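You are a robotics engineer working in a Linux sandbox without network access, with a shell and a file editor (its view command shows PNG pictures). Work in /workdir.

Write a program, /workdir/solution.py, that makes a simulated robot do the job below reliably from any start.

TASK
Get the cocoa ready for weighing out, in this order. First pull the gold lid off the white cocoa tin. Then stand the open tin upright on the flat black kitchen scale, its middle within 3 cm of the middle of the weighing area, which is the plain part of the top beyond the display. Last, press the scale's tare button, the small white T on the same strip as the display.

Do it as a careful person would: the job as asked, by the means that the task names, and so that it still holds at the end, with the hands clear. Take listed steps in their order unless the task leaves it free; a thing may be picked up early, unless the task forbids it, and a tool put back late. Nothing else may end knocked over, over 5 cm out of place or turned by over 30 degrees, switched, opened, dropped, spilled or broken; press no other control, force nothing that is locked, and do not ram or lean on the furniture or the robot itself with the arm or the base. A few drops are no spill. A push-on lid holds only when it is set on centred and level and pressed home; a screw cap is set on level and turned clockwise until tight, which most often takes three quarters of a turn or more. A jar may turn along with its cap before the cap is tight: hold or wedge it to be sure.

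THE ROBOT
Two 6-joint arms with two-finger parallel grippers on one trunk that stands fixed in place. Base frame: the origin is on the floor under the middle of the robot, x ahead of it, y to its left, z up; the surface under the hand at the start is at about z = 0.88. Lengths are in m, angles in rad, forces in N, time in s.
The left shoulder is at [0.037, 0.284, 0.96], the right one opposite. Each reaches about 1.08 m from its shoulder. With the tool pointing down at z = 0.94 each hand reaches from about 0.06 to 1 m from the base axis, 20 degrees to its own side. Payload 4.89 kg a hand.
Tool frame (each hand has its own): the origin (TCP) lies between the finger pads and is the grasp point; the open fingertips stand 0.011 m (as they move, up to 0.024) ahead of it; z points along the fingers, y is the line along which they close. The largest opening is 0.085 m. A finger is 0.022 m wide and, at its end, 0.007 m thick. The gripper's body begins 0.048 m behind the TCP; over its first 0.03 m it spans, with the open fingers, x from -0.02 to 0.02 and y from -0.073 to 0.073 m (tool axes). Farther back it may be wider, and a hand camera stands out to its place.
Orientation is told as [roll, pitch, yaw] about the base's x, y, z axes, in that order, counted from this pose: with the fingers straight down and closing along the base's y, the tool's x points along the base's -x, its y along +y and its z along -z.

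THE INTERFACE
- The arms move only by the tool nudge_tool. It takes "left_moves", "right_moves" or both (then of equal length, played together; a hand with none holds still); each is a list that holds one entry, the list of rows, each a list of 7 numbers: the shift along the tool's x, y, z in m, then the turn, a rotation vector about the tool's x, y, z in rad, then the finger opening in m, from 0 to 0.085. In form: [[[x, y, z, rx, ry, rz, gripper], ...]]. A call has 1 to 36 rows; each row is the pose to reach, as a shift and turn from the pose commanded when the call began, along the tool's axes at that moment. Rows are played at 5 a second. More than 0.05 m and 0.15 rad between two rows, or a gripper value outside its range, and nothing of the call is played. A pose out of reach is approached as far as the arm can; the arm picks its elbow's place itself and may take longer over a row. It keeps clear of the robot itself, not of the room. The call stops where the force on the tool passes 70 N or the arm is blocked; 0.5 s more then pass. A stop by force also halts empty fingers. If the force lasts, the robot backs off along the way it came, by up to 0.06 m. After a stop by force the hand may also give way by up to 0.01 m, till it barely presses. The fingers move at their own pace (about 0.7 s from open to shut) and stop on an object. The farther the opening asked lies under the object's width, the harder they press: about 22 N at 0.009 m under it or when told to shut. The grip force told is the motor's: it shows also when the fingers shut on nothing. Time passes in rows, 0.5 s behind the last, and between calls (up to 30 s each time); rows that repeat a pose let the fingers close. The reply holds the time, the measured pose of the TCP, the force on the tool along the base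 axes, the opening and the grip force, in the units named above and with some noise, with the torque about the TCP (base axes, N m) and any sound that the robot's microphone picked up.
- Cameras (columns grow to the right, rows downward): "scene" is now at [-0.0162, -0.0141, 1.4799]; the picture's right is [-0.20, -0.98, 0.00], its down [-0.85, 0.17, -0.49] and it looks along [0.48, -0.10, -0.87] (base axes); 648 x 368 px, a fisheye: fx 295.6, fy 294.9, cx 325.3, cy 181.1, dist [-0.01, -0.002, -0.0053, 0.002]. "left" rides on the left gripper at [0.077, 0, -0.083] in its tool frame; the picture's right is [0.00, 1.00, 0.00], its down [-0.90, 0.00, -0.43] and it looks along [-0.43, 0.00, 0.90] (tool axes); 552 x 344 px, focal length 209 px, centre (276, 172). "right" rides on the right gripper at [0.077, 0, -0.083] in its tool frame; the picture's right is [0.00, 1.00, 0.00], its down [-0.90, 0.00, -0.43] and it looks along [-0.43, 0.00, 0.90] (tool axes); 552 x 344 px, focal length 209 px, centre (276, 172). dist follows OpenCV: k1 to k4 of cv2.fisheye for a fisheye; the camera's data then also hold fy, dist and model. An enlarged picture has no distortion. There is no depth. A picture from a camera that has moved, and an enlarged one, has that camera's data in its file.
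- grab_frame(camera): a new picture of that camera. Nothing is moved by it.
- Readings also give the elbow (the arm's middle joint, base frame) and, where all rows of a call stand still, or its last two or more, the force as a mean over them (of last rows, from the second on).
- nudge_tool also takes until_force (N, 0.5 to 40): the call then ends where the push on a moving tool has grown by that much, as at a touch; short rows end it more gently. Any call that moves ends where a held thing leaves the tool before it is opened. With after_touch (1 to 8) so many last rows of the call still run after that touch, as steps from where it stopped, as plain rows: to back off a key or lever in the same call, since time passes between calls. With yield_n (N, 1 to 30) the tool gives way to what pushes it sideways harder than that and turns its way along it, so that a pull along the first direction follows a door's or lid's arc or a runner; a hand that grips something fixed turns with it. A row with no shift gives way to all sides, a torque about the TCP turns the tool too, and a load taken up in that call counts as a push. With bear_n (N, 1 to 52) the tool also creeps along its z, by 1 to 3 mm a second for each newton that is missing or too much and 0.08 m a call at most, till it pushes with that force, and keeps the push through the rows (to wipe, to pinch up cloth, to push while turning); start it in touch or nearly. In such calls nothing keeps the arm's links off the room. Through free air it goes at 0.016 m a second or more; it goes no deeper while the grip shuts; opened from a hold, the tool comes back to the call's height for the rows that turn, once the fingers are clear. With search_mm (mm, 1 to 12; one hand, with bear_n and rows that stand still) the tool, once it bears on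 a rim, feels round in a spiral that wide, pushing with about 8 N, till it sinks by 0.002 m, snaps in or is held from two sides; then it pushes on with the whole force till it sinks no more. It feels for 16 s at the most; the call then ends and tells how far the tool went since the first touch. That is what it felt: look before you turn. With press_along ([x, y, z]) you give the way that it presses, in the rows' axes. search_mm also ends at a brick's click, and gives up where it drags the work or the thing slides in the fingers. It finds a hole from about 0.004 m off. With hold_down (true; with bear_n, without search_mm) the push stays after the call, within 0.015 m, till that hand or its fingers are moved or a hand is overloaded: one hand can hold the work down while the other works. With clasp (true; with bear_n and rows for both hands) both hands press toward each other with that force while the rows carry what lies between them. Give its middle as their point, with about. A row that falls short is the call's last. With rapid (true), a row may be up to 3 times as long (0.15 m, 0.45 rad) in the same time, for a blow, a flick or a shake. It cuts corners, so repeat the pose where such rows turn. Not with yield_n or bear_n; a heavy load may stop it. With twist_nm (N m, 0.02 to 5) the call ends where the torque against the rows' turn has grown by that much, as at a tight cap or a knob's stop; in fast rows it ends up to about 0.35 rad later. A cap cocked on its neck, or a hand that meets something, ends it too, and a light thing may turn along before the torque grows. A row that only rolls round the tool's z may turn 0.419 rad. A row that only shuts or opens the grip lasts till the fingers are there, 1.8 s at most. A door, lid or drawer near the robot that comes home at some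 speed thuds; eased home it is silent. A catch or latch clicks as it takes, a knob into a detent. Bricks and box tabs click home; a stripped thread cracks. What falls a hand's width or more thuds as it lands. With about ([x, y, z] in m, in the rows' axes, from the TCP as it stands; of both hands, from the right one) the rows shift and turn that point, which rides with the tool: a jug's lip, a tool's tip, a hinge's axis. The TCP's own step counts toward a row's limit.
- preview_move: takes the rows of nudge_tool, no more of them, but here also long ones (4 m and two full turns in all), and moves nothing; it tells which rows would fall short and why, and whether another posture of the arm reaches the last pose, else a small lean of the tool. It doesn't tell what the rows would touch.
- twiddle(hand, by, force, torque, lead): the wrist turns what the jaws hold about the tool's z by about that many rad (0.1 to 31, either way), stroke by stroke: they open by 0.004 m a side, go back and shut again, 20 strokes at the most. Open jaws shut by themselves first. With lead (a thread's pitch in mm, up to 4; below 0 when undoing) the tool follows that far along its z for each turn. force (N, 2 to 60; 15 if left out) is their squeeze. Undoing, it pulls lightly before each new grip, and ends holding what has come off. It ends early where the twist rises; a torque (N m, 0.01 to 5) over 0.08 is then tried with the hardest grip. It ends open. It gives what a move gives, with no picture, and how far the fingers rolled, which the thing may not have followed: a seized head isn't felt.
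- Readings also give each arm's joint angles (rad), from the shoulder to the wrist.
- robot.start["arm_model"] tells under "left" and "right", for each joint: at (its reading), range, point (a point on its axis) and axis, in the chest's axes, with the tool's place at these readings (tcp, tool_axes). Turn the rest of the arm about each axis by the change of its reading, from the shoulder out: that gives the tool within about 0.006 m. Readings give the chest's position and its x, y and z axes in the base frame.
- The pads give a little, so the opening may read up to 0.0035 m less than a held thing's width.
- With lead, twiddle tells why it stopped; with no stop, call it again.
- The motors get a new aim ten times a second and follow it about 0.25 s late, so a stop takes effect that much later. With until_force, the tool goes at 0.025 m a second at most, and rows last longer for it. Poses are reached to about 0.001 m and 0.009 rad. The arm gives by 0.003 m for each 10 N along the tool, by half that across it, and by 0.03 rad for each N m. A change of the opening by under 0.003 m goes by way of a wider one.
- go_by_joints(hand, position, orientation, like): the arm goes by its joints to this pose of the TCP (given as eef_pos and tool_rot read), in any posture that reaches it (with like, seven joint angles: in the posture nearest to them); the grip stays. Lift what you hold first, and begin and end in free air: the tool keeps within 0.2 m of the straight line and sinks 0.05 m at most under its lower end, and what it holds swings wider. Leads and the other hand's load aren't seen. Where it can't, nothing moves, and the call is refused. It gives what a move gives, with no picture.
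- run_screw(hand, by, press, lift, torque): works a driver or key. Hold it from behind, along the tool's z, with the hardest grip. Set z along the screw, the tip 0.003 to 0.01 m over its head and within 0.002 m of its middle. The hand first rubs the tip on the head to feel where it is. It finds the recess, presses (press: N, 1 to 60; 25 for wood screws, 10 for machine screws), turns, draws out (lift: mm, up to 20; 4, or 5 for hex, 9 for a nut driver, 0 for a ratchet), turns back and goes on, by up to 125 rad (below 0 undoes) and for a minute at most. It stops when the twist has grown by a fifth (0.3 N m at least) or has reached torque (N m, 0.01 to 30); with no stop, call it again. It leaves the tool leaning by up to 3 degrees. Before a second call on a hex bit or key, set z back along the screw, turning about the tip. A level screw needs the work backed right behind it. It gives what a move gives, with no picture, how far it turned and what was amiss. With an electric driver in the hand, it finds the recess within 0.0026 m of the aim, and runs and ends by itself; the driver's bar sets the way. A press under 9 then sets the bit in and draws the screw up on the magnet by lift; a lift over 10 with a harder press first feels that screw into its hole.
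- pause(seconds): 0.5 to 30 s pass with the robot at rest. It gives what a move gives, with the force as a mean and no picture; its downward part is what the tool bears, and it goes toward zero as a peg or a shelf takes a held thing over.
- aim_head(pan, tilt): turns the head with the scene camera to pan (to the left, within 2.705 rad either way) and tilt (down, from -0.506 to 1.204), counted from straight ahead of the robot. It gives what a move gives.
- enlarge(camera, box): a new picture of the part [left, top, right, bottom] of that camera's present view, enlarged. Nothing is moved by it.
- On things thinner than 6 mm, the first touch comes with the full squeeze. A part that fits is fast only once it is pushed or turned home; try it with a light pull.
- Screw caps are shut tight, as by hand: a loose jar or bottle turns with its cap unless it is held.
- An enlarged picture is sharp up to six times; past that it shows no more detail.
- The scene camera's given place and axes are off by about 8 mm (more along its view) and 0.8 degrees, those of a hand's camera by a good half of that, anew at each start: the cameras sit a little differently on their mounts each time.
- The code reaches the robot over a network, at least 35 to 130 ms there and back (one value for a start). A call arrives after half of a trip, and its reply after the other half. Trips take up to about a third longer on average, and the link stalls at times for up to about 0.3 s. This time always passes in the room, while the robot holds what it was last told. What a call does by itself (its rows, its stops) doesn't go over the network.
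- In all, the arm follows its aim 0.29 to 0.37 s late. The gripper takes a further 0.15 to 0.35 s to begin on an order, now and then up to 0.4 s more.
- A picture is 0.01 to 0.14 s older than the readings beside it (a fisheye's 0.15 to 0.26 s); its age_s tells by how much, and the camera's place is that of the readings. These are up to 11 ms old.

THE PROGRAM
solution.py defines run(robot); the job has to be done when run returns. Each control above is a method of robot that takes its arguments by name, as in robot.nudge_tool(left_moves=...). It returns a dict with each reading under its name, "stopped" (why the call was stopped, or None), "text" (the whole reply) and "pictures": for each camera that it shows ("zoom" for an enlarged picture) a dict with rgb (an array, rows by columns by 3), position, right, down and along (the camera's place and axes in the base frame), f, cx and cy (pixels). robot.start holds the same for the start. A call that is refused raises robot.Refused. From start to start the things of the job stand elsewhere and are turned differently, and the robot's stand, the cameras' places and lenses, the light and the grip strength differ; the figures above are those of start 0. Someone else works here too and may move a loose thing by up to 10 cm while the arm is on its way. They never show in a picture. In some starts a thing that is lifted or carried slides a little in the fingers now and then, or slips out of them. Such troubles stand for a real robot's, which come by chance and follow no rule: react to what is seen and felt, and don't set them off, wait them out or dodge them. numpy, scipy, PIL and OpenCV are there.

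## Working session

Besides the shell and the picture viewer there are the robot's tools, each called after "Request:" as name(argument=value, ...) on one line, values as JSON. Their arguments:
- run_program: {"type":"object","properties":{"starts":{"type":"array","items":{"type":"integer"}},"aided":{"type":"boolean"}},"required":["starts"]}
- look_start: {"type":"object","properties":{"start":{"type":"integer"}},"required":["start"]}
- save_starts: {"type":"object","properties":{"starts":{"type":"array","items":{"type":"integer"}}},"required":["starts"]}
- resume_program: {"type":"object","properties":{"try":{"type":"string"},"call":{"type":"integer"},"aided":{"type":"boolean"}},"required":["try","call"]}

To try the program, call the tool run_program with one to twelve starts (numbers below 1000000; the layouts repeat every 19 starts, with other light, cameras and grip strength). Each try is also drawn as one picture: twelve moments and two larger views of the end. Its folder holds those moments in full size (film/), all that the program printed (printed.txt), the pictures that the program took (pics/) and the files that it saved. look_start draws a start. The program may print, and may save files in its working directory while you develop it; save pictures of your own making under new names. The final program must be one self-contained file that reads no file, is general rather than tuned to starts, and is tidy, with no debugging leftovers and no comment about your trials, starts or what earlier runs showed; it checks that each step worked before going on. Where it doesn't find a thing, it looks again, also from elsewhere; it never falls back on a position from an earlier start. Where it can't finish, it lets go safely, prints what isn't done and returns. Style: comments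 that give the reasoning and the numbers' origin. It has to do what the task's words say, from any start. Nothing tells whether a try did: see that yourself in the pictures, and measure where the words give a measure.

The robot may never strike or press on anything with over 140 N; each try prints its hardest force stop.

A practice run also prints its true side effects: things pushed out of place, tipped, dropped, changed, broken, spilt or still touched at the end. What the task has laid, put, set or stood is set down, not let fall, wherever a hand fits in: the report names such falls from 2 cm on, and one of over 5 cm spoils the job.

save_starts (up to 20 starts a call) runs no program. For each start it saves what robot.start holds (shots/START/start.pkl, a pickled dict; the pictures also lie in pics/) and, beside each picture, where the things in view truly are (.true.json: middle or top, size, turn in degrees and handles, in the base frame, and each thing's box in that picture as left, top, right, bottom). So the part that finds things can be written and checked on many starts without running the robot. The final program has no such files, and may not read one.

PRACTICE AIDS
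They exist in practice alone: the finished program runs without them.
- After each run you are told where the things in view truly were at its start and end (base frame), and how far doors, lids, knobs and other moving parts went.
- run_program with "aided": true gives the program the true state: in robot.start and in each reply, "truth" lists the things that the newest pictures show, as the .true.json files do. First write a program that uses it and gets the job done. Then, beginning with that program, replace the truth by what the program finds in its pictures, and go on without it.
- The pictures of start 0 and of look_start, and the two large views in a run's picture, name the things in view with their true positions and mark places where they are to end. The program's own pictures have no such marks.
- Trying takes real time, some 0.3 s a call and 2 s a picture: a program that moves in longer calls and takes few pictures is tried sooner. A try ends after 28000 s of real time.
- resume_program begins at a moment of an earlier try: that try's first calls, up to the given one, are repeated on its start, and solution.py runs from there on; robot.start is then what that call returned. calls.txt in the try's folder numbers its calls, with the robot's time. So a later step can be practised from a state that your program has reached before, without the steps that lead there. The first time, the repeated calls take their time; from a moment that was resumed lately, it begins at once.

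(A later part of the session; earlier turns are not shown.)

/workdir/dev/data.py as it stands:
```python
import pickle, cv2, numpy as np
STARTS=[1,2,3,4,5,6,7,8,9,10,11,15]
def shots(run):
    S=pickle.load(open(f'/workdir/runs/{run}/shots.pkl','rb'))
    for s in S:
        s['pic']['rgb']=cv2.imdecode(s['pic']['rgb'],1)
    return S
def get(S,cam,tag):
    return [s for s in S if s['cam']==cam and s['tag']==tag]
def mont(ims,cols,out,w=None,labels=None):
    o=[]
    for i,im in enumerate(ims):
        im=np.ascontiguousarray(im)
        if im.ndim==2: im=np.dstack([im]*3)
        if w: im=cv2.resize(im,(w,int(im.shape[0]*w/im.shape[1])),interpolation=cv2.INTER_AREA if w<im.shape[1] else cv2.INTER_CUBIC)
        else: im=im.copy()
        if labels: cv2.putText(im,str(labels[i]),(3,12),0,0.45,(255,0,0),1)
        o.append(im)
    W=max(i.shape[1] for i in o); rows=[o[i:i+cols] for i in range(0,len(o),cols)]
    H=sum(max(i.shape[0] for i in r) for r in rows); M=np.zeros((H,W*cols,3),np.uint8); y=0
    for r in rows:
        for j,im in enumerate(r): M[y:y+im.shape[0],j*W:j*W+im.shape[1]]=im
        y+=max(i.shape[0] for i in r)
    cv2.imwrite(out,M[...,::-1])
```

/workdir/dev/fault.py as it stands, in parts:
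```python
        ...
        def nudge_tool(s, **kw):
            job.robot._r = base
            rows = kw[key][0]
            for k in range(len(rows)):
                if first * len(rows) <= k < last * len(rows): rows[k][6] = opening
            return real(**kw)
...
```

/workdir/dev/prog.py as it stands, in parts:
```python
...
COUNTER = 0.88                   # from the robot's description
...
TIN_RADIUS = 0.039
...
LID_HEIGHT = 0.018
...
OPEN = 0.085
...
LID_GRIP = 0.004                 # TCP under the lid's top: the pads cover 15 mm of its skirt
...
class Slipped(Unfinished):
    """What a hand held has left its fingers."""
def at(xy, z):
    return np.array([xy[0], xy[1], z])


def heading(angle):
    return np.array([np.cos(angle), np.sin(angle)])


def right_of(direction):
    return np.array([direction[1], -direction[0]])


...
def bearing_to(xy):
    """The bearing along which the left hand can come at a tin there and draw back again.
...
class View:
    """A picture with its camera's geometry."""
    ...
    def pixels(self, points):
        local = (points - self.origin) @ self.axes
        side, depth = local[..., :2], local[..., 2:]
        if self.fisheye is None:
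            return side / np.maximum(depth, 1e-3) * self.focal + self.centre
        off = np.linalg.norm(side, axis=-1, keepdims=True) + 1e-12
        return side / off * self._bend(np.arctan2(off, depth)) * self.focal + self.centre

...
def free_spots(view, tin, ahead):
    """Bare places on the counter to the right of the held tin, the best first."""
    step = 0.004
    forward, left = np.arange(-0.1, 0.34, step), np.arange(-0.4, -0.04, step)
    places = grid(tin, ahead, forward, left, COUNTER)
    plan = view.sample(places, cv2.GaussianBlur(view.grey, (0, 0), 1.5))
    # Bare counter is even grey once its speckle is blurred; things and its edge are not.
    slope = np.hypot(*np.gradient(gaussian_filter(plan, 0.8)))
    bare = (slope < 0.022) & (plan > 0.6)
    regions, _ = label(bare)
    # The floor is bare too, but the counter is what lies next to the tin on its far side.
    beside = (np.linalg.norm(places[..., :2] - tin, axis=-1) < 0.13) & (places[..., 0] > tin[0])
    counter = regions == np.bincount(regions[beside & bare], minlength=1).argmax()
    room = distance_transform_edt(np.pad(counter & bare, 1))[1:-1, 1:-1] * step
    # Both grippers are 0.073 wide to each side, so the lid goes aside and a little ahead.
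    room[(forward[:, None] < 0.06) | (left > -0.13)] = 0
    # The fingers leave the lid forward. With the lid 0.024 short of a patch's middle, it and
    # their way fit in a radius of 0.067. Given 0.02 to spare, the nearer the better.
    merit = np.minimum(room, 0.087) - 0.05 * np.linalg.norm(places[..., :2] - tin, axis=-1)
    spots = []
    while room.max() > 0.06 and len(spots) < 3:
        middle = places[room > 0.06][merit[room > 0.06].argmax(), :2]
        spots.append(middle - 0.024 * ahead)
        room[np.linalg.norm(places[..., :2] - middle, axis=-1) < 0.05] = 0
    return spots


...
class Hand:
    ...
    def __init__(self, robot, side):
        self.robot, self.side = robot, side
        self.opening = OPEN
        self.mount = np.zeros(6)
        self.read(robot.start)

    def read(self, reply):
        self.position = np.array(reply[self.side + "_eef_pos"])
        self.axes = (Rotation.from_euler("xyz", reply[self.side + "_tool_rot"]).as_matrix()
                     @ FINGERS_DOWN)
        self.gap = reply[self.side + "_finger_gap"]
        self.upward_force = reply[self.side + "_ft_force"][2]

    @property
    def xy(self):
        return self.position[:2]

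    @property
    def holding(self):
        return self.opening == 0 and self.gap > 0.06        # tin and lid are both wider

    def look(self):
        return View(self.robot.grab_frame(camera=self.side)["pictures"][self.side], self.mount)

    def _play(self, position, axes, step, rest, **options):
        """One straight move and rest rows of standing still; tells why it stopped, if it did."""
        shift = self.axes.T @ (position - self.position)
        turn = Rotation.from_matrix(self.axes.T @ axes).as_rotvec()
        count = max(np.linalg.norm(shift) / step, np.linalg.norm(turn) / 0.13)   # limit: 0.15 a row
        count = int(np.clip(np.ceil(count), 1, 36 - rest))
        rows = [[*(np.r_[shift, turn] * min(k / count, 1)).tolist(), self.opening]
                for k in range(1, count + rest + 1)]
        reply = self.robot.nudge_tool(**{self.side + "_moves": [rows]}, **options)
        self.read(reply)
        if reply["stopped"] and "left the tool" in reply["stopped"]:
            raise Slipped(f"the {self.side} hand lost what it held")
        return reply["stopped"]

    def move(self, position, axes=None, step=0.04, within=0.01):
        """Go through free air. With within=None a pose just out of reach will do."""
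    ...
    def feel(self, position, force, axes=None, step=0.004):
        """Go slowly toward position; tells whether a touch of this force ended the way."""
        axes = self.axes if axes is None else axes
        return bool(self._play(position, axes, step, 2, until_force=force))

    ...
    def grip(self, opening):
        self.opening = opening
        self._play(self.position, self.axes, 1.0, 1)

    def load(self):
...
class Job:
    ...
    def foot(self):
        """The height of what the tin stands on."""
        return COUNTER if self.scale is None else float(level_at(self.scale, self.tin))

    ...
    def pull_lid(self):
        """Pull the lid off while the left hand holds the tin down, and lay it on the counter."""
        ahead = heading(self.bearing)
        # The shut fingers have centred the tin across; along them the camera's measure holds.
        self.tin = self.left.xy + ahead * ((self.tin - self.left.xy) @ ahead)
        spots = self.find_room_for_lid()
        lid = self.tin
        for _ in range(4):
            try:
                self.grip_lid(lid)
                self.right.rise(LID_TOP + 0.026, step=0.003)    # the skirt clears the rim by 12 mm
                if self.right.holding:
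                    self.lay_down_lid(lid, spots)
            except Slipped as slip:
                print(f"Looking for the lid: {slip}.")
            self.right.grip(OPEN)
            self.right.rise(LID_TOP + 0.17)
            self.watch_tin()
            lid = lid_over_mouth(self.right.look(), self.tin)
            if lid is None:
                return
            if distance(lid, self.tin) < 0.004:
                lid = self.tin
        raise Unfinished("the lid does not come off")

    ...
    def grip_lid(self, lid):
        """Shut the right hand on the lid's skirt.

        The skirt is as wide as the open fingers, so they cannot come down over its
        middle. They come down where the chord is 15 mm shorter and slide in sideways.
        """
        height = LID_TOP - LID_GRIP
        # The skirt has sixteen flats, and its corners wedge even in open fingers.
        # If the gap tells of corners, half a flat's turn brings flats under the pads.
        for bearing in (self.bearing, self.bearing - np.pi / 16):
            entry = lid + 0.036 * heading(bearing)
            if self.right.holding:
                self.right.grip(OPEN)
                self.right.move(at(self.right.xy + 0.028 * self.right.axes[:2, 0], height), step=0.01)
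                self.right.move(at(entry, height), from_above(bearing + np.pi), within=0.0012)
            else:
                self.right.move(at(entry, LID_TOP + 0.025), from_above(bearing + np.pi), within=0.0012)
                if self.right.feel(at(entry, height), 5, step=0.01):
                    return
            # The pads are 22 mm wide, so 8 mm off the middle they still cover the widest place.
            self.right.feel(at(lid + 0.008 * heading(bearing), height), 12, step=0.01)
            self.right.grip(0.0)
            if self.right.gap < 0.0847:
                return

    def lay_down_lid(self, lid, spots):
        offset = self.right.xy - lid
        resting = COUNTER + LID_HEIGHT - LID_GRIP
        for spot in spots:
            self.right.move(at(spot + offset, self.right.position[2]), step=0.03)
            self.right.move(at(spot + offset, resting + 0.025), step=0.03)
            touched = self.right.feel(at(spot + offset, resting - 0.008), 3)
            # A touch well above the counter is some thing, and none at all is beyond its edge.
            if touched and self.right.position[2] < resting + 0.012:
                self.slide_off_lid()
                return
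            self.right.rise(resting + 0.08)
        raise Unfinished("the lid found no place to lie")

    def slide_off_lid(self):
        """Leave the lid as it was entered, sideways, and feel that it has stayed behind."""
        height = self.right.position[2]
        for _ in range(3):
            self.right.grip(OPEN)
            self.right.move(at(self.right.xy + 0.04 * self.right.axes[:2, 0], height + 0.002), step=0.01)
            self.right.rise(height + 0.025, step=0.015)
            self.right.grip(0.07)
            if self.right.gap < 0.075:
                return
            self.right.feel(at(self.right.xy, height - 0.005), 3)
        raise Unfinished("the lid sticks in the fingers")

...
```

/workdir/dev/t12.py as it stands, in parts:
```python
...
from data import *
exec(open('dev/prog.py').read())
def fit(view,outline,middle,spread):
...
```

View /tmp/m.png

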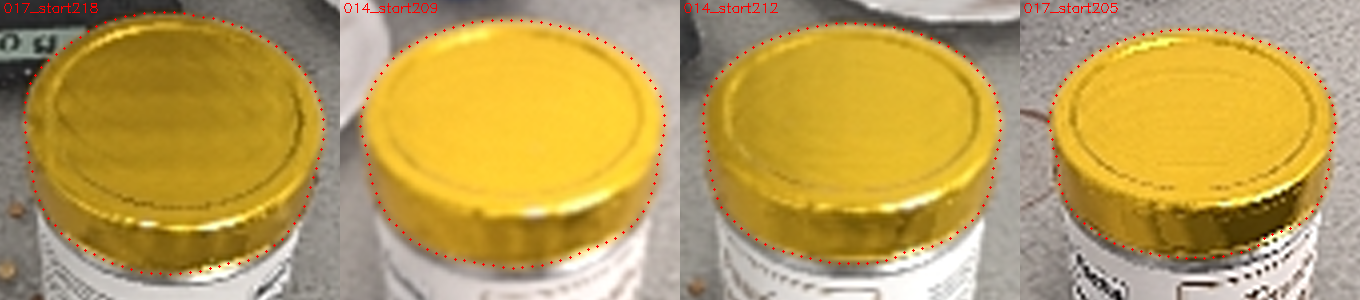

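```bash
cd /workdir && python - <<'E'
s=open('dev/prog.py').read()
def rep(old,new):
    global s
    assert s.count(old)==1,(s.count(old),old)
    s=s.replace(old,new)
rep('''    # The floor is bare too, but the counter is what lies next to the tin on its far side.
    beside = (np.linalg.norm(places[..., :2] - tin, axis=-1) < 0.13) & (places[..., 0] > tin[0])
''','''    # The floor is bare too, but the counter is what lies beside the tin's own foot.
    away = np.linalg.norm(places[..., :2] - tin, axis=-1)
    beside = (away < 0.18) & (np.abs(places[..., 0] - tin[0]) < TIN_RADIUS)
''')
rep('''    # Both grippers are 0.073 wide to each side, so the lid goes aside and a little ahead.
    room[(forward[:, None] < 0.06) | (left > -0.13)] = 0
''','''    # Both grippers are 0.073 wide to each side: the lid goes aside and ahead, or well aside.
    room[left > np.where(forward < 0.06, -0.2, -0.13)[:, None]] = 0
''')
rep('''0.05 * np.linalg.norm(places[..., :2] - tin, axis=-1)
''','''0.05 * away
''')
rep('''        reply = self.robot.nudge_tool(**{self.side + "_moves": [rows]}, **options)
        self.read(reply)
        if reply["stopped"] and "left the tool" in reply["stopped"]:
            raise Slipped(f"the {self.side} hand lost what it held")
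''','''        held = self.holding and self.squeezing
        reply = self.robot.nudge_tool(**{self.side + "_moves": [rows]}, **options)
        self.read(reply)
        if "left the tool" in (reply["stopped"] or "") or (held and not self.holding):
            raise Slipped("a hand lost what it held")
''')
rep('''        held = self.holding and self.squeezing
''','')
rep('''        if "left the tool" in (reply["stopped"] or "") or (held and not self.holding):
            raise Slipped("a hand lost what it held")
''','''        emptied = self.holding and self.gap < 0.06
        if emptied or "left the tool" in (reply["stopped"] or ""):
            self.holding = False
            raise Slipped("a hand lost what it held")
''')
rep('''    @property
    def holding(self):
        return self.opening == 0 and self.gap > 0.06        # tin and lid are both wider

''','')
rep('''        self.opening = OPEN
        self.mount''','''        self.opening = OPEN
        self.holding = False
        self.mount''')
rep('''        self.opening = opening
        self._play(self.position, self.axes, 1.0, 1)
''','''        self.opening, self.holding = opening, False
        self._play(self.position, self.axes, 1.0, 1)
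        self.holding = opening == 0 and self.gap > 0.06      # tin and lid are both wider
''')
rep('''        # The skirt has sixteen flats, and its corners wedge even in open fingers.
        # If the gap tells of corners, half a flat's turn brings flats under the pads.
        for bearing in (self.bearing, self.bearing - np.pi / 16):
''','''        # The skirt has sixteen flats, 0.084 across, and its corners wedge even in open fingers.
        # Of four turns a quarter of a flat apart, one brings flats under the pads.
        for bearing in self.bearing + np.pi / 32 * np.array([0, -2, -1, 1]):
''')
rep('''            if self.right.gap < 0.0847:
''','''            if self.right.gap < OPEN:
''')
rep('''        resting = COUNTER + LID_HEIGHT - LID_GRIP
        for spot in spots:
''','''        resting = COUNTER + LID_HEIGHT - LID_GRIP
        # Sideways first, because the left camera stands behind the tin at the lid's height.
        self.right.move(self.right.position + at(0.1 * right_of(heading(self.bearing)), 0), step=0.03)
        for spot in spots:
''')
rep('''        height = self.right.position[2]
        for _ in range(3):
''','''        spot, height = self.right.xy, self.right.position[2]
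        for _ in range(3):
''')
rep('''            self.right.feel(at(self.right.xy, height - 0.005), 3)
''','''            self.right.move(at(spot, height + 0.025), step=0.015)
            self.right.feel(at(spot, height - 0.005), 3)
''')
open('dev/prog.py','w').write(s)
E
sed -n '/def _play/,/^# ---.*the job/p' dev/prog.py; cat dev/t10.py | head -40
```

```text
    def _play(self, position, axes, step, rest, **options):
        """One straight move and rest rows of standing still; tells why it stopped, if it did."""
        shift = self.axes.T @ (position - self.position)
        turn = Rotation.from_matrix(self.axes.T @ axes).as_rotvec()
        count = max(np.linalg.norm(shift) / step, np.linalg.norm(turn) / 0.13)   # limit: 0.15 a row
        count = int(np.clip(np.ceil(count), 1, 36 - rest))
        rows = [[*(np.r_[shift, turn] * min(k / count, 1)).tolist(), self.opening]
                for k in range(1, count + rest + 1)]
        reply = self.robot.nudge_tool(**{self.side + "_moves": [rows]}, **options)
        self.read(reply)
        emptied = self.holding and self.gap < 0.06
        if emptied or "left the tool" in (reply["stopped"] or ""):
            self.holding = False
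            raise Slipped("a hand lost what it held")
        return reply["stopped"]

    def move(self, position, axes=None, step=0.04, within=0.01):
        """Go through free air. With within=None a pose just out of reach will do."""
        axes = self.axes if axes is None else axes
        for _ in range(3):
            # The arm lags by 0.35 s and swings a little: three rows of rest let it settle.
            stopped = self._play(position, axes, step, 3)
            if stopped:
                raise Unfinished(f"the {self.side} arm was stopped ({stopped})")
            if within is None or distance(self.position, position) <= within:
                return
        if distance(self.position, position) > 0.01:
            raise Unfinished(f"the {self.side} arm does not reach {np.round(position, 2)}")

    def feel(self, position, force, axes=None, step=0.004):
        """Go slowly toward position; tells whether a touch of this force ended the way."""
        axes = self.axes if axes is None else axes
        return bool(self._play(position, axes, step, 2, until_force=force))

    def rise(self, z, step=0.04):
        self.move(at(self.xy, z), step=step)

    def grip(self, opening):
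        self.opening, self.holding = opening, False
        self._play(self.position, self.axes, 1.0, 1)
        self.holding = opening == 0 and self.gap > 0.06      # tin and lid are both wider

    def load(self):
        """The downward force on the tool, as a mean over a second."""
        self.read(self.robot.pause(seconds=1.0))
        return -self.upward_force


# ---------------------------------------------------------------- the job
from data import *; from prog import *
import prog,re,glob,sys
ims=[];lab=[];ims2=[]
for d in sorted(glob.glob('/workdir/runs/01[23]_*')):
    run=d.split('/')[-1]; S=shots(run); L=open(d+'/log.txt').read()
    fm=[eval(x) for x in re.findall(r'fit_mount (.*)',L)]; m=np.array(fm[0][0]); tin=np.array(fm[0][1])
    az=float(np.clip(np.arctan2(tin[1]-.42,tin[0]-.06)+.35,-.75,-.33))
    v=View([s for s in S if 'find_room' in s['tag']][0]['pic'],m); sp=free_spots(v,tin,heading(az))
    im=np.clip(v.rgb*120,0,255).astype(np.uint8)
    for i,p in enumerate(sp[:1]):
        for c,r in((p,.043),(p+.048*heading(az),.06)):
            cv2.polylines(im,[v.pixels(np.array([at(c+r*heading(a),.88) for a in np.linspace(0,6.28,30)])).astype(np.int32)],1,(255,0,0))
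    ims.append(im[:260,70:480]); lab.append(run[-3:])
    v=View([s for s in S if s['tag'].endswith('pull_lid/look')][0]['pic'],m)
    ims2.append(np.clip(v.rgb*120,0,255).astype(np.uint8)[20:180,150:400])
    v0=View([s for s in S if 'tin_stays' in s['tag']][-1]['pic'],m)
    sc=find_scale(View([s for s in S if s['cam']=='right'][0]['pic'],m))
    o=[]
    for s in S:
        if 'tin_stands_right' in s['tag'] and 'scale' not in s['tag']: o.append(np.round(find_open_tin(View(s['pic'],m),sc.pan,sc),3))
    print(run[-3:],len(sp),lid_over_mouth(v,tin),np.round(lid_over_mouth(v0,tin)-tin,3),np.round(sc.pan,3),*o)
mont(ims+ims2,5,'/tmp/a.png',330,lab+lab)
```

```bash
cd /workdir/dev && cat > t13.py <<'E'
from data import *; from prog import *
import re,glob,sys,os
ims=[];lab=[]
for d in sorted(glob.glob(sys.argv[1])):
    run=d.split('/')[-1]; S=shots(run); L=open(d+'/log.txt').read()
    if 'find_room' not in L: continue
    fm=[eval(x) for x in re.findall(r'fit_mount (.*)',L)]; m=np.array(fm[0][0])
    tin=np.array(eval(re.findall(r'reach_round_tin/grip (\[.*?\])',L.split('find_room')[0])[-1]))[:2]
    az=bearing_to(tin)
    v=View([s for s in S if 'find_room' in s['tag']][0]['pic'],m); sp=free_spots(v,tin,heading(az))
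    im=np.clip(v.rgb*120,0,255).astype(np.uint8)
    for i,p in enumerate(sp):
        for c,r in((p,.043),(p+.048*heading(az),.043))[:2 if i==0 else 1]:
            cv2.polylines(im,[v.pixels(np.array([at(c+r*heading(a),.88) for a in np.linspace(0,6.28,30)])).astype(np.int32)],1,(255,0,0) if i==0 else (0,0,255))
    ims.append(im[:260,100:510]); lab.append(run[-3:]+f' {len(sp)}')
mont(ims,4,'/tmp/m.png',330,lab)
E
python t13.py '/workdir/runs/01[3457]_*'
```

```text
(no output)
```

View /tmp/m.png

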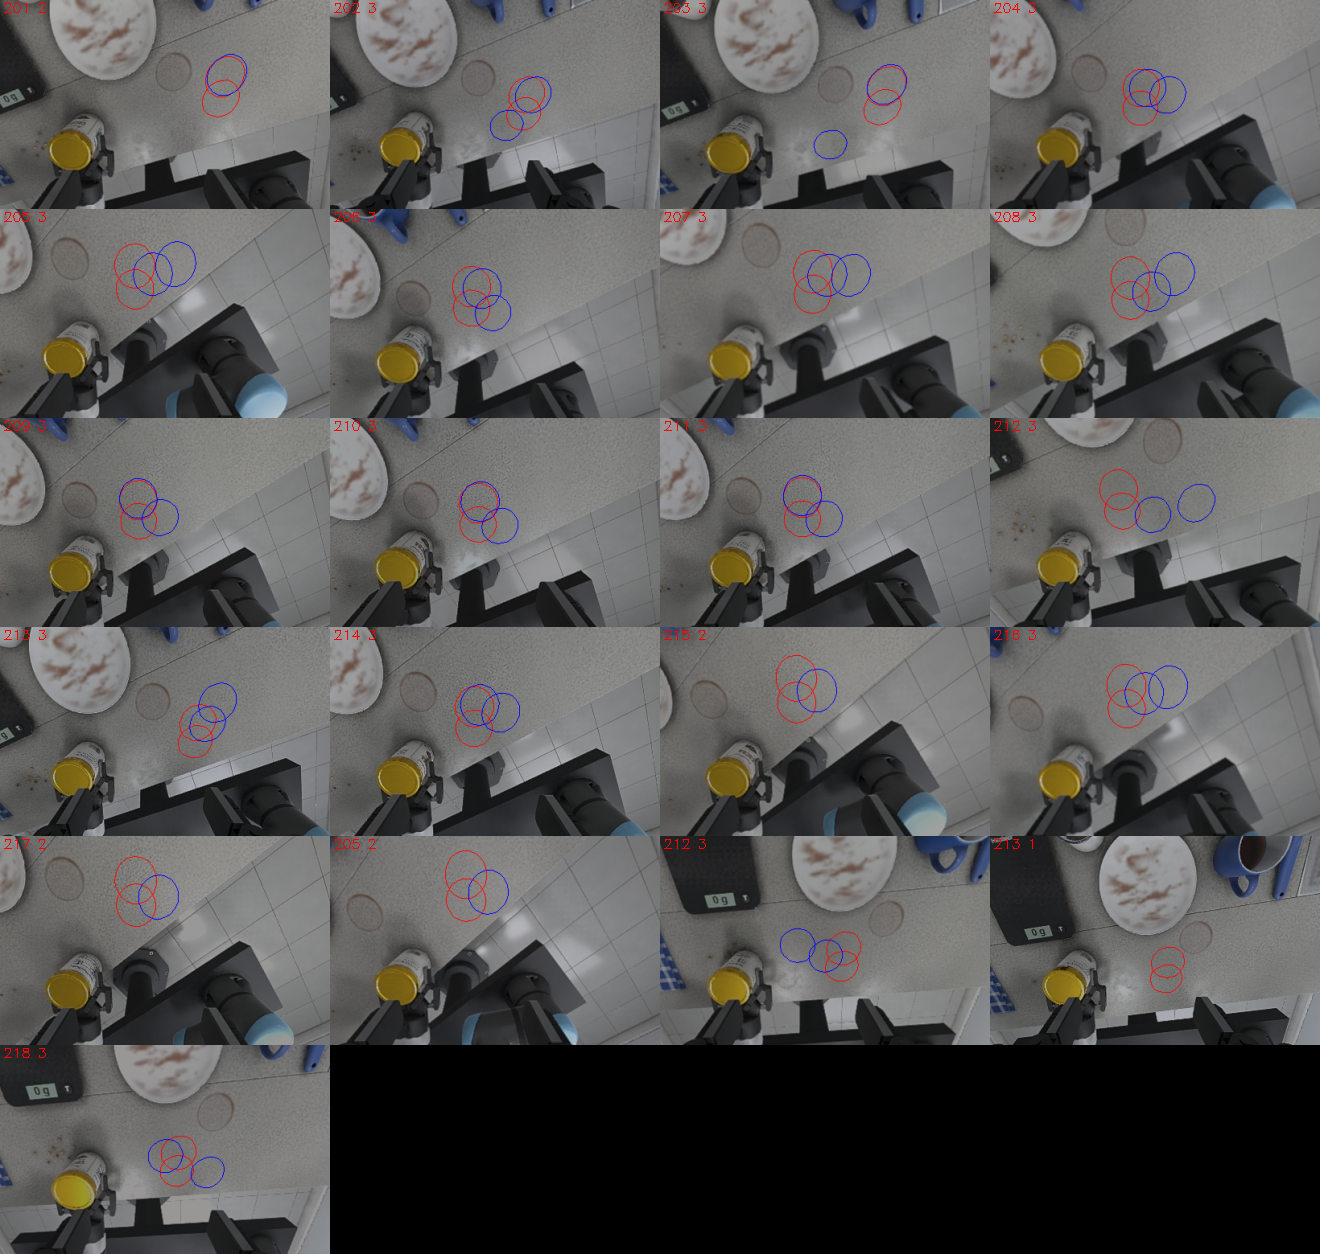

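```bash
cd /workdir && python - <<'E'
s=open('dev/prog.py').read()
def rep(old,new):
    global s
    assert s.count(old)==1,(s.count(old),old)
    s=s.replace(old,new)
rep('''    merit = np.minimum(room, 0.087) - 0.05 * away
''','''    merit = np.minimum(room, 0.087) - 0.05 * away
    # Glare can hide the counter's front edge, so rather beyond the tin than short of it.
    merit -= 0.15 * np.maximum(tin[0] + 0.06 - places[..., 0], 0)
''')
open('dev/prog.py','w').write(s)
E
cd dev && python t13.py '/workdir/runs/01[3457]_*' && python -c "
import cv2; m=cv2.imread('/tmp/m.png'); cv2.imwrite('/tmp/m.png',cv2.resize(m,None,fx=.7,fy=.7,interpolation=cv2.INTER_AREA))"; cd ..; (cat dev/prog.py dev/wrap.py dev/fault.py; echo "FAULTS={'move_tin','drop_lid'}; DROP=(0.8,1.0)") > solution.py && python -c "import solution"
```

```text
(no output)
```

View /tmp/m.png

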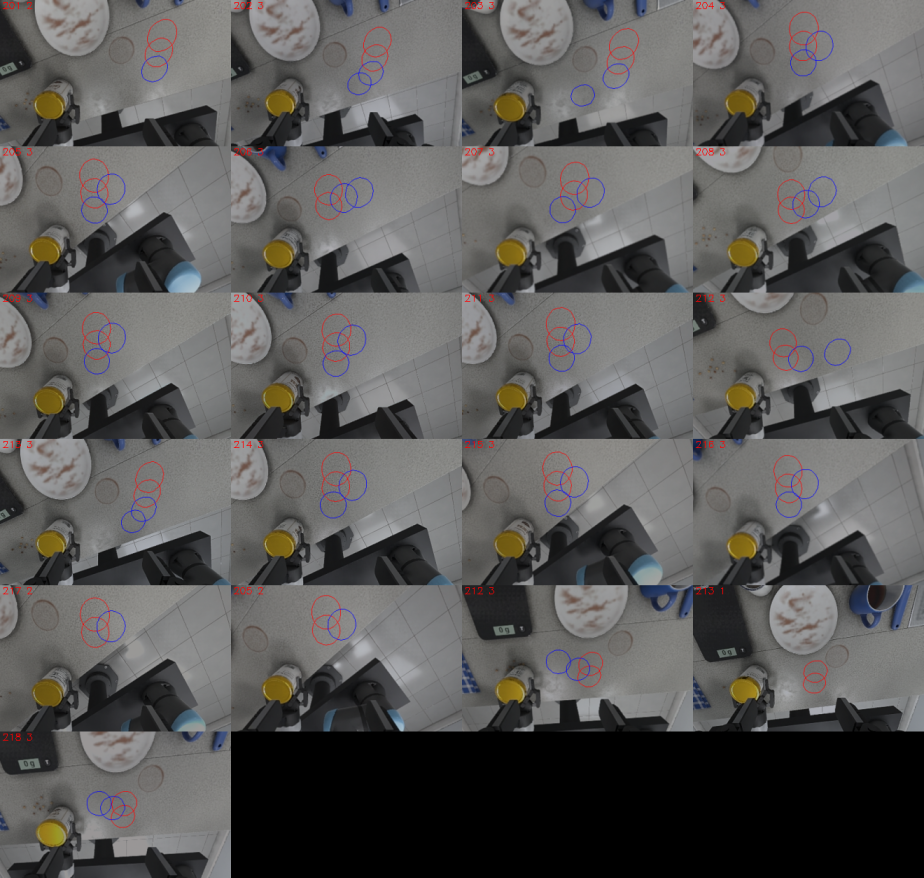

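Request:
run_program(starts=[218,212,213,201])

```text
start 218: the program ran to its end; ended at 181 s after 96 calls; force stops 0; side effects: cocoa tin/cap on the floor; picture: runs/018_start218/film.png
truly, at the start (base frame, m): cocoa tin middle [0.45, 0.038, 0.943], turned 89.0 degrees; kitchen scale pan top [0.768, 0.185, 0.898], turned -90.0 degrees; kitchen scale tare button middle [0.664, 0.13, 0.899], slid to -0.0 (shut 0.0, open 0.002); lid middle [0.45, 0.038, 1.0], turned 89.0 degrees; microwave power dial middle [0.741, 0.376, 1.074], turned to 180.0 degrees (shut 0.0, open 180.0); microwave timer dial middle [0.741, 0.376, 0.977], turned to 0.0 degrees (shut 0.0, open 300.0); tea towel middle [0.563, 0.52, 0.883], its own corners [[0.449, 0.353, 0.881], [0.454, 0.355, 0.883], [0.453, 0.361, 0.884], [0.453, 0.366, 0.886]], 27% lying open; used plate middle [0.72, -0.075, 0.89], turned -90.0 degrees; mug middle [0.73, -0.25, 0.927], turned 180.0 degrees; kitchen scale middle [0.75, 0.185, 0.889], turned -90.0 degrees
truly, at the end (base frame, m): cocoa tin middle [0.775, 0.18, 0.961], turned 88.0 degrees; kitchen scale pan top [0.768, 0.185, 0.898], turned -90.0 degrees; kitchen scale tare button middle [0.664, 0.13, 0.899], slid to -0.0 (shut 0.0, open 0.002); microwave power dial middle [0.741, 0.376, 1.074], turned to 180.0 degrees (shut 0.0, open 180.0); microwave timer dial middle [0.741, 0.376, 0.977], turned to 0.0 degrees (shut 0.0, open 300.0); crumb middle [0.536, 0.258, 0.883], turned -75.0 degrees; used plate middle [0.72, -0.075, 0.89], turned -90.0 degrees; crumb middle [0.533, 0.222, 0.883], turned -4.0 degrees; crumb middle [0.544, 0.208, 0.883], turned -23.0 degrees; crumb middle [0.524, 0.204, 0.882], turned 20.0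 degrees; crumb middle [0.532, 0.189, 0.883], turned -66.0 degrees; tea towel middle [0.563, 0.52, 0.883], its own corners [[0.449, 0.353, 0.881], [0.454, 0.355, 0.883], [0.453, 0.361, 0.884], [0.453, 0.366, 0.886]], 27% lying open; used cup middle [0.845, 0.045, 0.92], turned 70.0 degrees; crumb middle [0.542, 0.157, 0.882], turned 77.0 degrees; mug middle [0.73, -0.25, 0.927], turned 180.0 degrees; teapot lid middle [0.925, -0.144, 1.009], turned -90.0 degrees
truly, parts that move: kitchen scale tare button slides from 0 (shut) to 2 (open) mm: -0 at the start, -0 to 1.5 on the way, -0 at the end; microwave power dial turns from 0 (shut) to 180 (open) degrees: 180 at the start, 180 to 180 on the way, 180 at the end; microwave timer dial turns from 0 (shut) to 300 (open) degrees: 0 at the start, 0 to 0 on the way, 0 at the end; microwave door turns from 0 (shut) to 100 (open) degrees: 0 at the start, 0 to 0 on the way, 0 at the end; dial turns from 0 (shut) to 355 (open) degrees: 0 at the start, 0 to 0 on the way, 0 at the end; top drawer slides from 0 (shut) to 475 (open) mm: 0 at the start, 0 to 0 on the way, 0 at the end; second drawer slides from 0 (shut) to 475 (open) mm: 0 at the start, 0 to 0 on the way, 0 at the end; kettle switch turns from 0 (shut) to 14 (open) degrees: 0 at the start, 0 to 0 on the way, 0 at the end
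Looking for the lid: a hand lost what it held.
Done: the open tin stands on the scale, and the scale is tared.

start 212: the program ran to its end; ended at 178 s after 97 calls; force stops 0; side effects: none; picture: runs/018_start212/film.png
truly, at the start (base frame, m): cocoa tin middle [0.493, 0.092, 0.943], turned -151.0 degrees; kitchen scale pan top [0.818, 0.185, 0.898], turned -90.0 degrees; kitchen scale tare button middle [0.714, 0.13, 0.899], slid to -0.0 (shut 0.0, open 0.002); microwave power dial middle [0.791, 0.376, 1.074], turned to 180.0 degrees (shut 0.0, open 180.0); microwave timer dial middle [0.791, 0.376, 0.977], turned to 0.0 degrees (shut 0.0, open 300.0); lid middle [0.493, 0.092, 1.0], turned -151.0 degrees; tea towel middle [0.613, 0.52, 0.883], its own corners [[0.499, 0.353, 0.881], [0.504, 0.355, 0.883], [0.503, 0.361, 0.884], [0.503, 0.366, 0.886]], 27% lying open; microwave door middle [0.818, 0.606, 1.021], turned to 0.0 degrees (shut 0.0, open 100.0); kitchen scale middle [0.8, 0.185, 0.889], turned -90.0 degrees
truly, at the end (base frame, m): cocoa tin middle [0.826, 0.183, 0.961], turned -162.0 degrees; kitchen scale pan top [0.818, 0.185, 0.898], turned -90.0 degrees; kitchen scale tare button middle [0.714, 0.13, 0.899], slid to -0.0 (shut 0.0, open 0.002); microwave power dial middle [0.791, 0.376, 1.074], turned to 180.0 degrees (shut 0.0, open 180.0); microwave timer dial middle [0.791, 0.376, 0.977], turned to 0.0 degrees (shut 0.0, open 300.0); crumb middle [0.586, 0.258, 0.883], turned -75.0 degrees; used plate middle [0.77, -0.075, 0.89], turned -90.0 degrees; crumb middle [0.583, 0.222, 0.883], turned -4.0 degrees; crumb middle [0.594, 0.208, 0.883], turned -23.0 degrees; crumb middle [0.574, 0.204, 0.882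], turned 19.0 degrees; tea towel middle [0.613, 0.52, 0.883], its own corners [[0.499, 0.353, 0.881], [0.504, 0.355, 0.883], [0.503, 0.361, 0.884], [0.503, 0.366, 0.886]], 27% lying open; crumb middle [0.582, 0.189, 0.883], turned -66.0 degrees; used cup middle [0.895, 0.045, 0.92], turned 70.0 degrees; crumb middle [0.592, 0.157, 0.882], turned 77.0 degrees; mug middle [0.78, -0.25, 0.927], turned 180.0 degrees; teapot lid middle [0.975, -0.144, 1.009], turned -90.0 degrees
truly, parts that move: kitchen scale tare button slides from 0 (shut) to 2 (open) mm: -0 at the start, -0 to 1.6 on the way, -0 at the end; microwave power dial turns from 0 (shut) to 180 (open) degrees: 180 at the start, 180 to 180 on the way, 180 at the end; microwave timer dial turns from 0 (shut) to 300 (open) degrees: 0 at the start, 0 to 0 on the way, 0 at the end; microwave door turns from 0 (shut) to 100 (open) degrees: 0 at the start, 0 to 0 on the way, 0 at the end; top drawer slides from 0 (shut) to 475 (open) mm: 0 at the start, 0 to 0 on the way, 0 at the end; second drawer slides from 0 (shut) to 475 (open) mm: 0 at the start, 0 to 0 on the way, 0 at the end; kettle switch turns from 0 (shut) to 14 (open) degrees: 0 at the start, 0 to 0 on the way, 0 at the end; kettle lid turns from 0 (shut) to 82 (open) degrees: -0 at the start, -0 to -0 on the way, -0 at the end
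Looking for the lid: a hand lost what it held.
Done: the open tin stands on the scale, and the scale is tared.

start 213: the program ran to its end; ended at 178 s after 98 calls; force stops 0; side effects: none; picture: runs/018_start213/film.png
truly, at the start (base frame, m): cocoa tin middle [0.483, 0.021, 0.943], turned -92.0 degrees; kitchen scale pan top [0.718, 0.185, 0.898], turned -90.0 degrees; kitchen scale tare button middle [0.614, 0.13, 0.899], slid to -0.0 (shut 0.0, open 0.002); microwave power dial middle [0.691, 0.376, 1.074], turned to 180.0 degrees (shut 0.0, open 180.0); lid middle [0.483, 0.021, 1.0], turned -92.0 degrees; microwave timer dial middle [0.691, 0.376, 0.977], turned to 0.0 degrees (shut 0.0, open 300.0); tea towel middle [0.513, 0.52, 0.883], its own corners [[0.399, 0.353, 0.881], [0.404, 0.355, 0.883], [0.403, 0.361, 0.884], [0.403, 0.366, 0.886]], 27% lying open; microwave door middle [0.718, 0.606, 1.021], turned to 0.0 degrees (shut 0.0, open 100.0); used plate middle [0.67, -0.075, 0.89], turned -90.0 degrees; mug middle [0.68, -0.25, 0.927], turned 180.0 degrees; kitchen scale middle [0.7, 0.185, 0.889], turned -90.0 degrees; dial middle [0.9, 0.55, 1.198], turned to 0.0 degrees (shut 0.0, open 355.0); kitchen timer middle [0.9, 0.55, 1.167], turned -90.0 degrees
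truly, at the end (base frame, m): cocoa tin middle [0.721, 0.187, 0.961], turned -86.0 degrees; kitchen scale pan top [0.718, 0.185, 0.898], turned -90.0 degrees; kitchen scale tare button middle [0.614, 0.13, 0.899], slid to -0.0 (shut 0.0, open 0.002); microwave power dial middle [0.691, 0.376, 1.074], turned to 180.0 degrees (shut 0.0, open 180.0); microwave timer dial middle [0.691, 0.376, 0.977], turned to 0.0 degrees (shut 0.0, open 300.0); crumb middle [0.486, 0.258, 0.883], turned -75.0 degrees; used plate middle [0.67, -0.075, 0.89], turned -90.0 degrees; crumb middle [0.459, 0.231, 0.883], turned -59.0 degrees; crumb middle [0.483, 0.222, 0.883], turned -4.0 degrees; crumb middle [0.494, 0.208, 0.883], turned -23.0 degrees; lid middle [0.521, -0.011, 0.889], turned 110.0 degrees; crumb middle [0.474, 0.204, 0.882], turned 20.0 degrees; tea towel middle [0.513, 0.52, 0.883], its own corners [[0.399, 0.353, 0.881], [0.404, 0.355, 0.883], [0.403, 0.361, 0.884], [0.403, 0.366, 0.886]], 27% lying open; crumb middle [0.482, 0.189, 0.883], turned -66.0 degrees; used cup middle [0.795, 0.045, 0.92], turned 70.0 degrees; mug middle [0.68, -0.25, 0.927], turned 180.0 degrees
truly, parts that move: kitchen scale tare button slides from 0 (shut) to 2 (open) mm: -0 at the start, -0 to 1.6 on the way, -0 at the end; microwave power dial turns from 0 (shut) to 180 (open) degrees: 180 at the start, 180 to 180 on the way, 180 at the end; microwave timer dial turns from 0 (shut) to 300 (open) degrees: 0 at the start, 0 to 0 on the way, 0 at the end; microwave door turns from 0 (shut) to 100 (open) degrees: 0 at the start, 0 to 0 on the way, 0 at the end; dial turns from 0 (shut) to 355 (open) degrees: 0 at the start, 0 to 0 on the way, 0 at the end; kettle switch turns from 0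 (shut) to 14 (open) degrees: 0 at the start, 0 to 0 on the way, 0 at the end; top drawer slides from 0 (shut) to 475 (open) mm: 0 at the start, 0 to 0 on the way, 0 at the end; microwave turntable turns from 0 (shut) to 90 (open) degrees: 0 at the start, 0 to 0 on the way, 0 at the end
Looking for the lid: a hand lost what it held.
Done: the open tin stands on the scale, and the scale is tared.

start 201: the program ran to its end; ended at 187 s after 100 calls; force stops 0; side effects: none; picture: runs/018_start201/film.png
truly, at the start (base frame, m): cocoa tin middle [0.534, 0.056, 0.943], turned 72.0 degrees; kitchen scale pan top [0.768, 0.185, 0.898], turned -90.0 degrees; lid middle [0.534, 0.056, 1.0], turned 72.0 degrees; microwave power dial middle [0.741, 0.376, 1.074], turned to 180.0 degrees (shut 0.0, open 180.0); used plate middle [0.72, -0.075, 0.89], turned -90.0 degrees; mug middle [0.73, -0.25, 0.927], turned 180.0 degrees; microwave timer dial middle [0.741, 0.376, 0.977], turned to 0.0 degrees (shut 0.0, open 300.0); tea towel middle [0.563, 0.52, 0.883], its own corners [[0.449, 0.353, 0.881], [0.454, 0.355, 0.883], [0.453, 0.361, 0.884], [0.453, 0.366, 0.886]], 27% lying open; top drawer middle [0.612, -0.099, 0.761], slid to 0.0 (shut 0.0, open 0.475)
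truly, at the end (base frame, m): cocoa tin middle [0.765, 0.189, 0.961], turned 63.0 degrees; kitchen scale pan top [0.768, 0.185, 0.898], turned -90.0 degrees; kitchen scale tare button middle [0.664, 0.13, 0.899], slid to -0.0 (shut 0.0, open 0.002); microwave power dial middle [0.741, 0.376, 1.074], turned to 180.0 degrees (shut 0.0, open 180.0); microwave timer dial middle [0.741, 0.376, 0.977], turned to 0.0 degrees (shut 0.0, open 300.0); crumb middle [0.536, 0.258, 0.883], turned -75.0 degrees; used plate middle [0.72, -0.075, 0.89], turned -90.0 degrees; crumb middle [0.533, 0.222, 0.883], turned -4.0 degrees; crumb middle [0.544, 0.208, 0.883], turned -23.0 degrees; crumb middle [0.524, 0.204, 0.882], turned 20.0 degrees; tea towel middle [0.563, 0.52, 0.883], its own corners [[0.449, 0.353, 0.881], [0.454, 0.355, 0.883], [0.453, 0.361, 0.884], [0.453, 0.366, 0.886]], 27% lying open; crumb middle [0.532, 0.189, 0.883], turned -66.0 degrees; lid middle [0.55, -0.122, 0.889], turned 113.0 degrees; used cup middle [0.845, 0.045, 0.92], turned 70.0 degrees; mug middle [0.73, -0.25, 0.927], turned 180.0 degrees; crumb middle [0.545, 0.155, 0.882], turned 77.0 degrees
truly, parts that move: microwave power dial turns from 0 (shut) to 180 (open) degrees: 180 at the start, 180 to 180 on the way, 180 at the end; microwave timer dial turns from 0 (shut) to 300 (open) degrees: 0 at the start, 0 to 0 on the way, 0 at the end; top drawer slides from 0 (shut) to 475 (open) mm: 0 at the start, 0 to 0 on the way, 0 at the end; microwave door turns from 0 (shut) to 100 (open) degrees: 0 at the start, 0 to 0 on the way, 0 at the end; dial turns from 0 (shut) to 355 (open) degrees: 0 at the start, 0 to 0 on the way, 0 at the end; kettle lid turns from 0 (shut) to 82 (open) degrees: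 -0 at the start, -0 to -0 on the way, -0 at the end; kitchen scale tare button slides from 0 (shut) to 2 (open) mm: -0 at the start, -0 to 1.5 on the way, -0 at the end; kettle switch turns from 0 (shut) to 14 (open) degrees: 0 at the start, 0 to 0 on the way, 0 at the end
Looking for the lid: a hand lost what it held.
Done: the open tin stands on the scale, and the scale is tared.
```

```bash
cd /workdir && python - <<'E'
s=open('dev/prog.py').read()
def rep(old,new):
    global s
    assert s.count(old)==1,(s.count(old),old)
    s=s.replace(old,new)
rep('''        # Sideways first, because the left camera stands behind the tin at the lid's height.
        self.right.move(self.right.position + at(0.1 * right_of(heading(self.bearing)), 0), step=0.03)
        for spot in spots:
            self.right.move(at(spot + offset, self.right.position[2]), step=0.03)
''','''        ahead = heading(self.bearing)
        for spot in spots:
            # The left camera stands behind the tin at the lid's height, so not backward at first.
            aside = spot + ahead * max((lid - spot) @ ahead, 0)
            self.right.move(at(aside + offset, self.right.position[2]), step=0.03)
''')
rep('''            except Slipped as slip:
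                print(f"Looking for the lid: {slip}.")
''','''            except Slipped:
                print("The lid has slipped out of the fingers; unless it covers the tin, it is left.")
''')
open('dev/prog.py','w').write(s)
E
cat dev/prog.py dev/wrap.py > solution.py && python -c "import solution"
```

```text
(no output)
```

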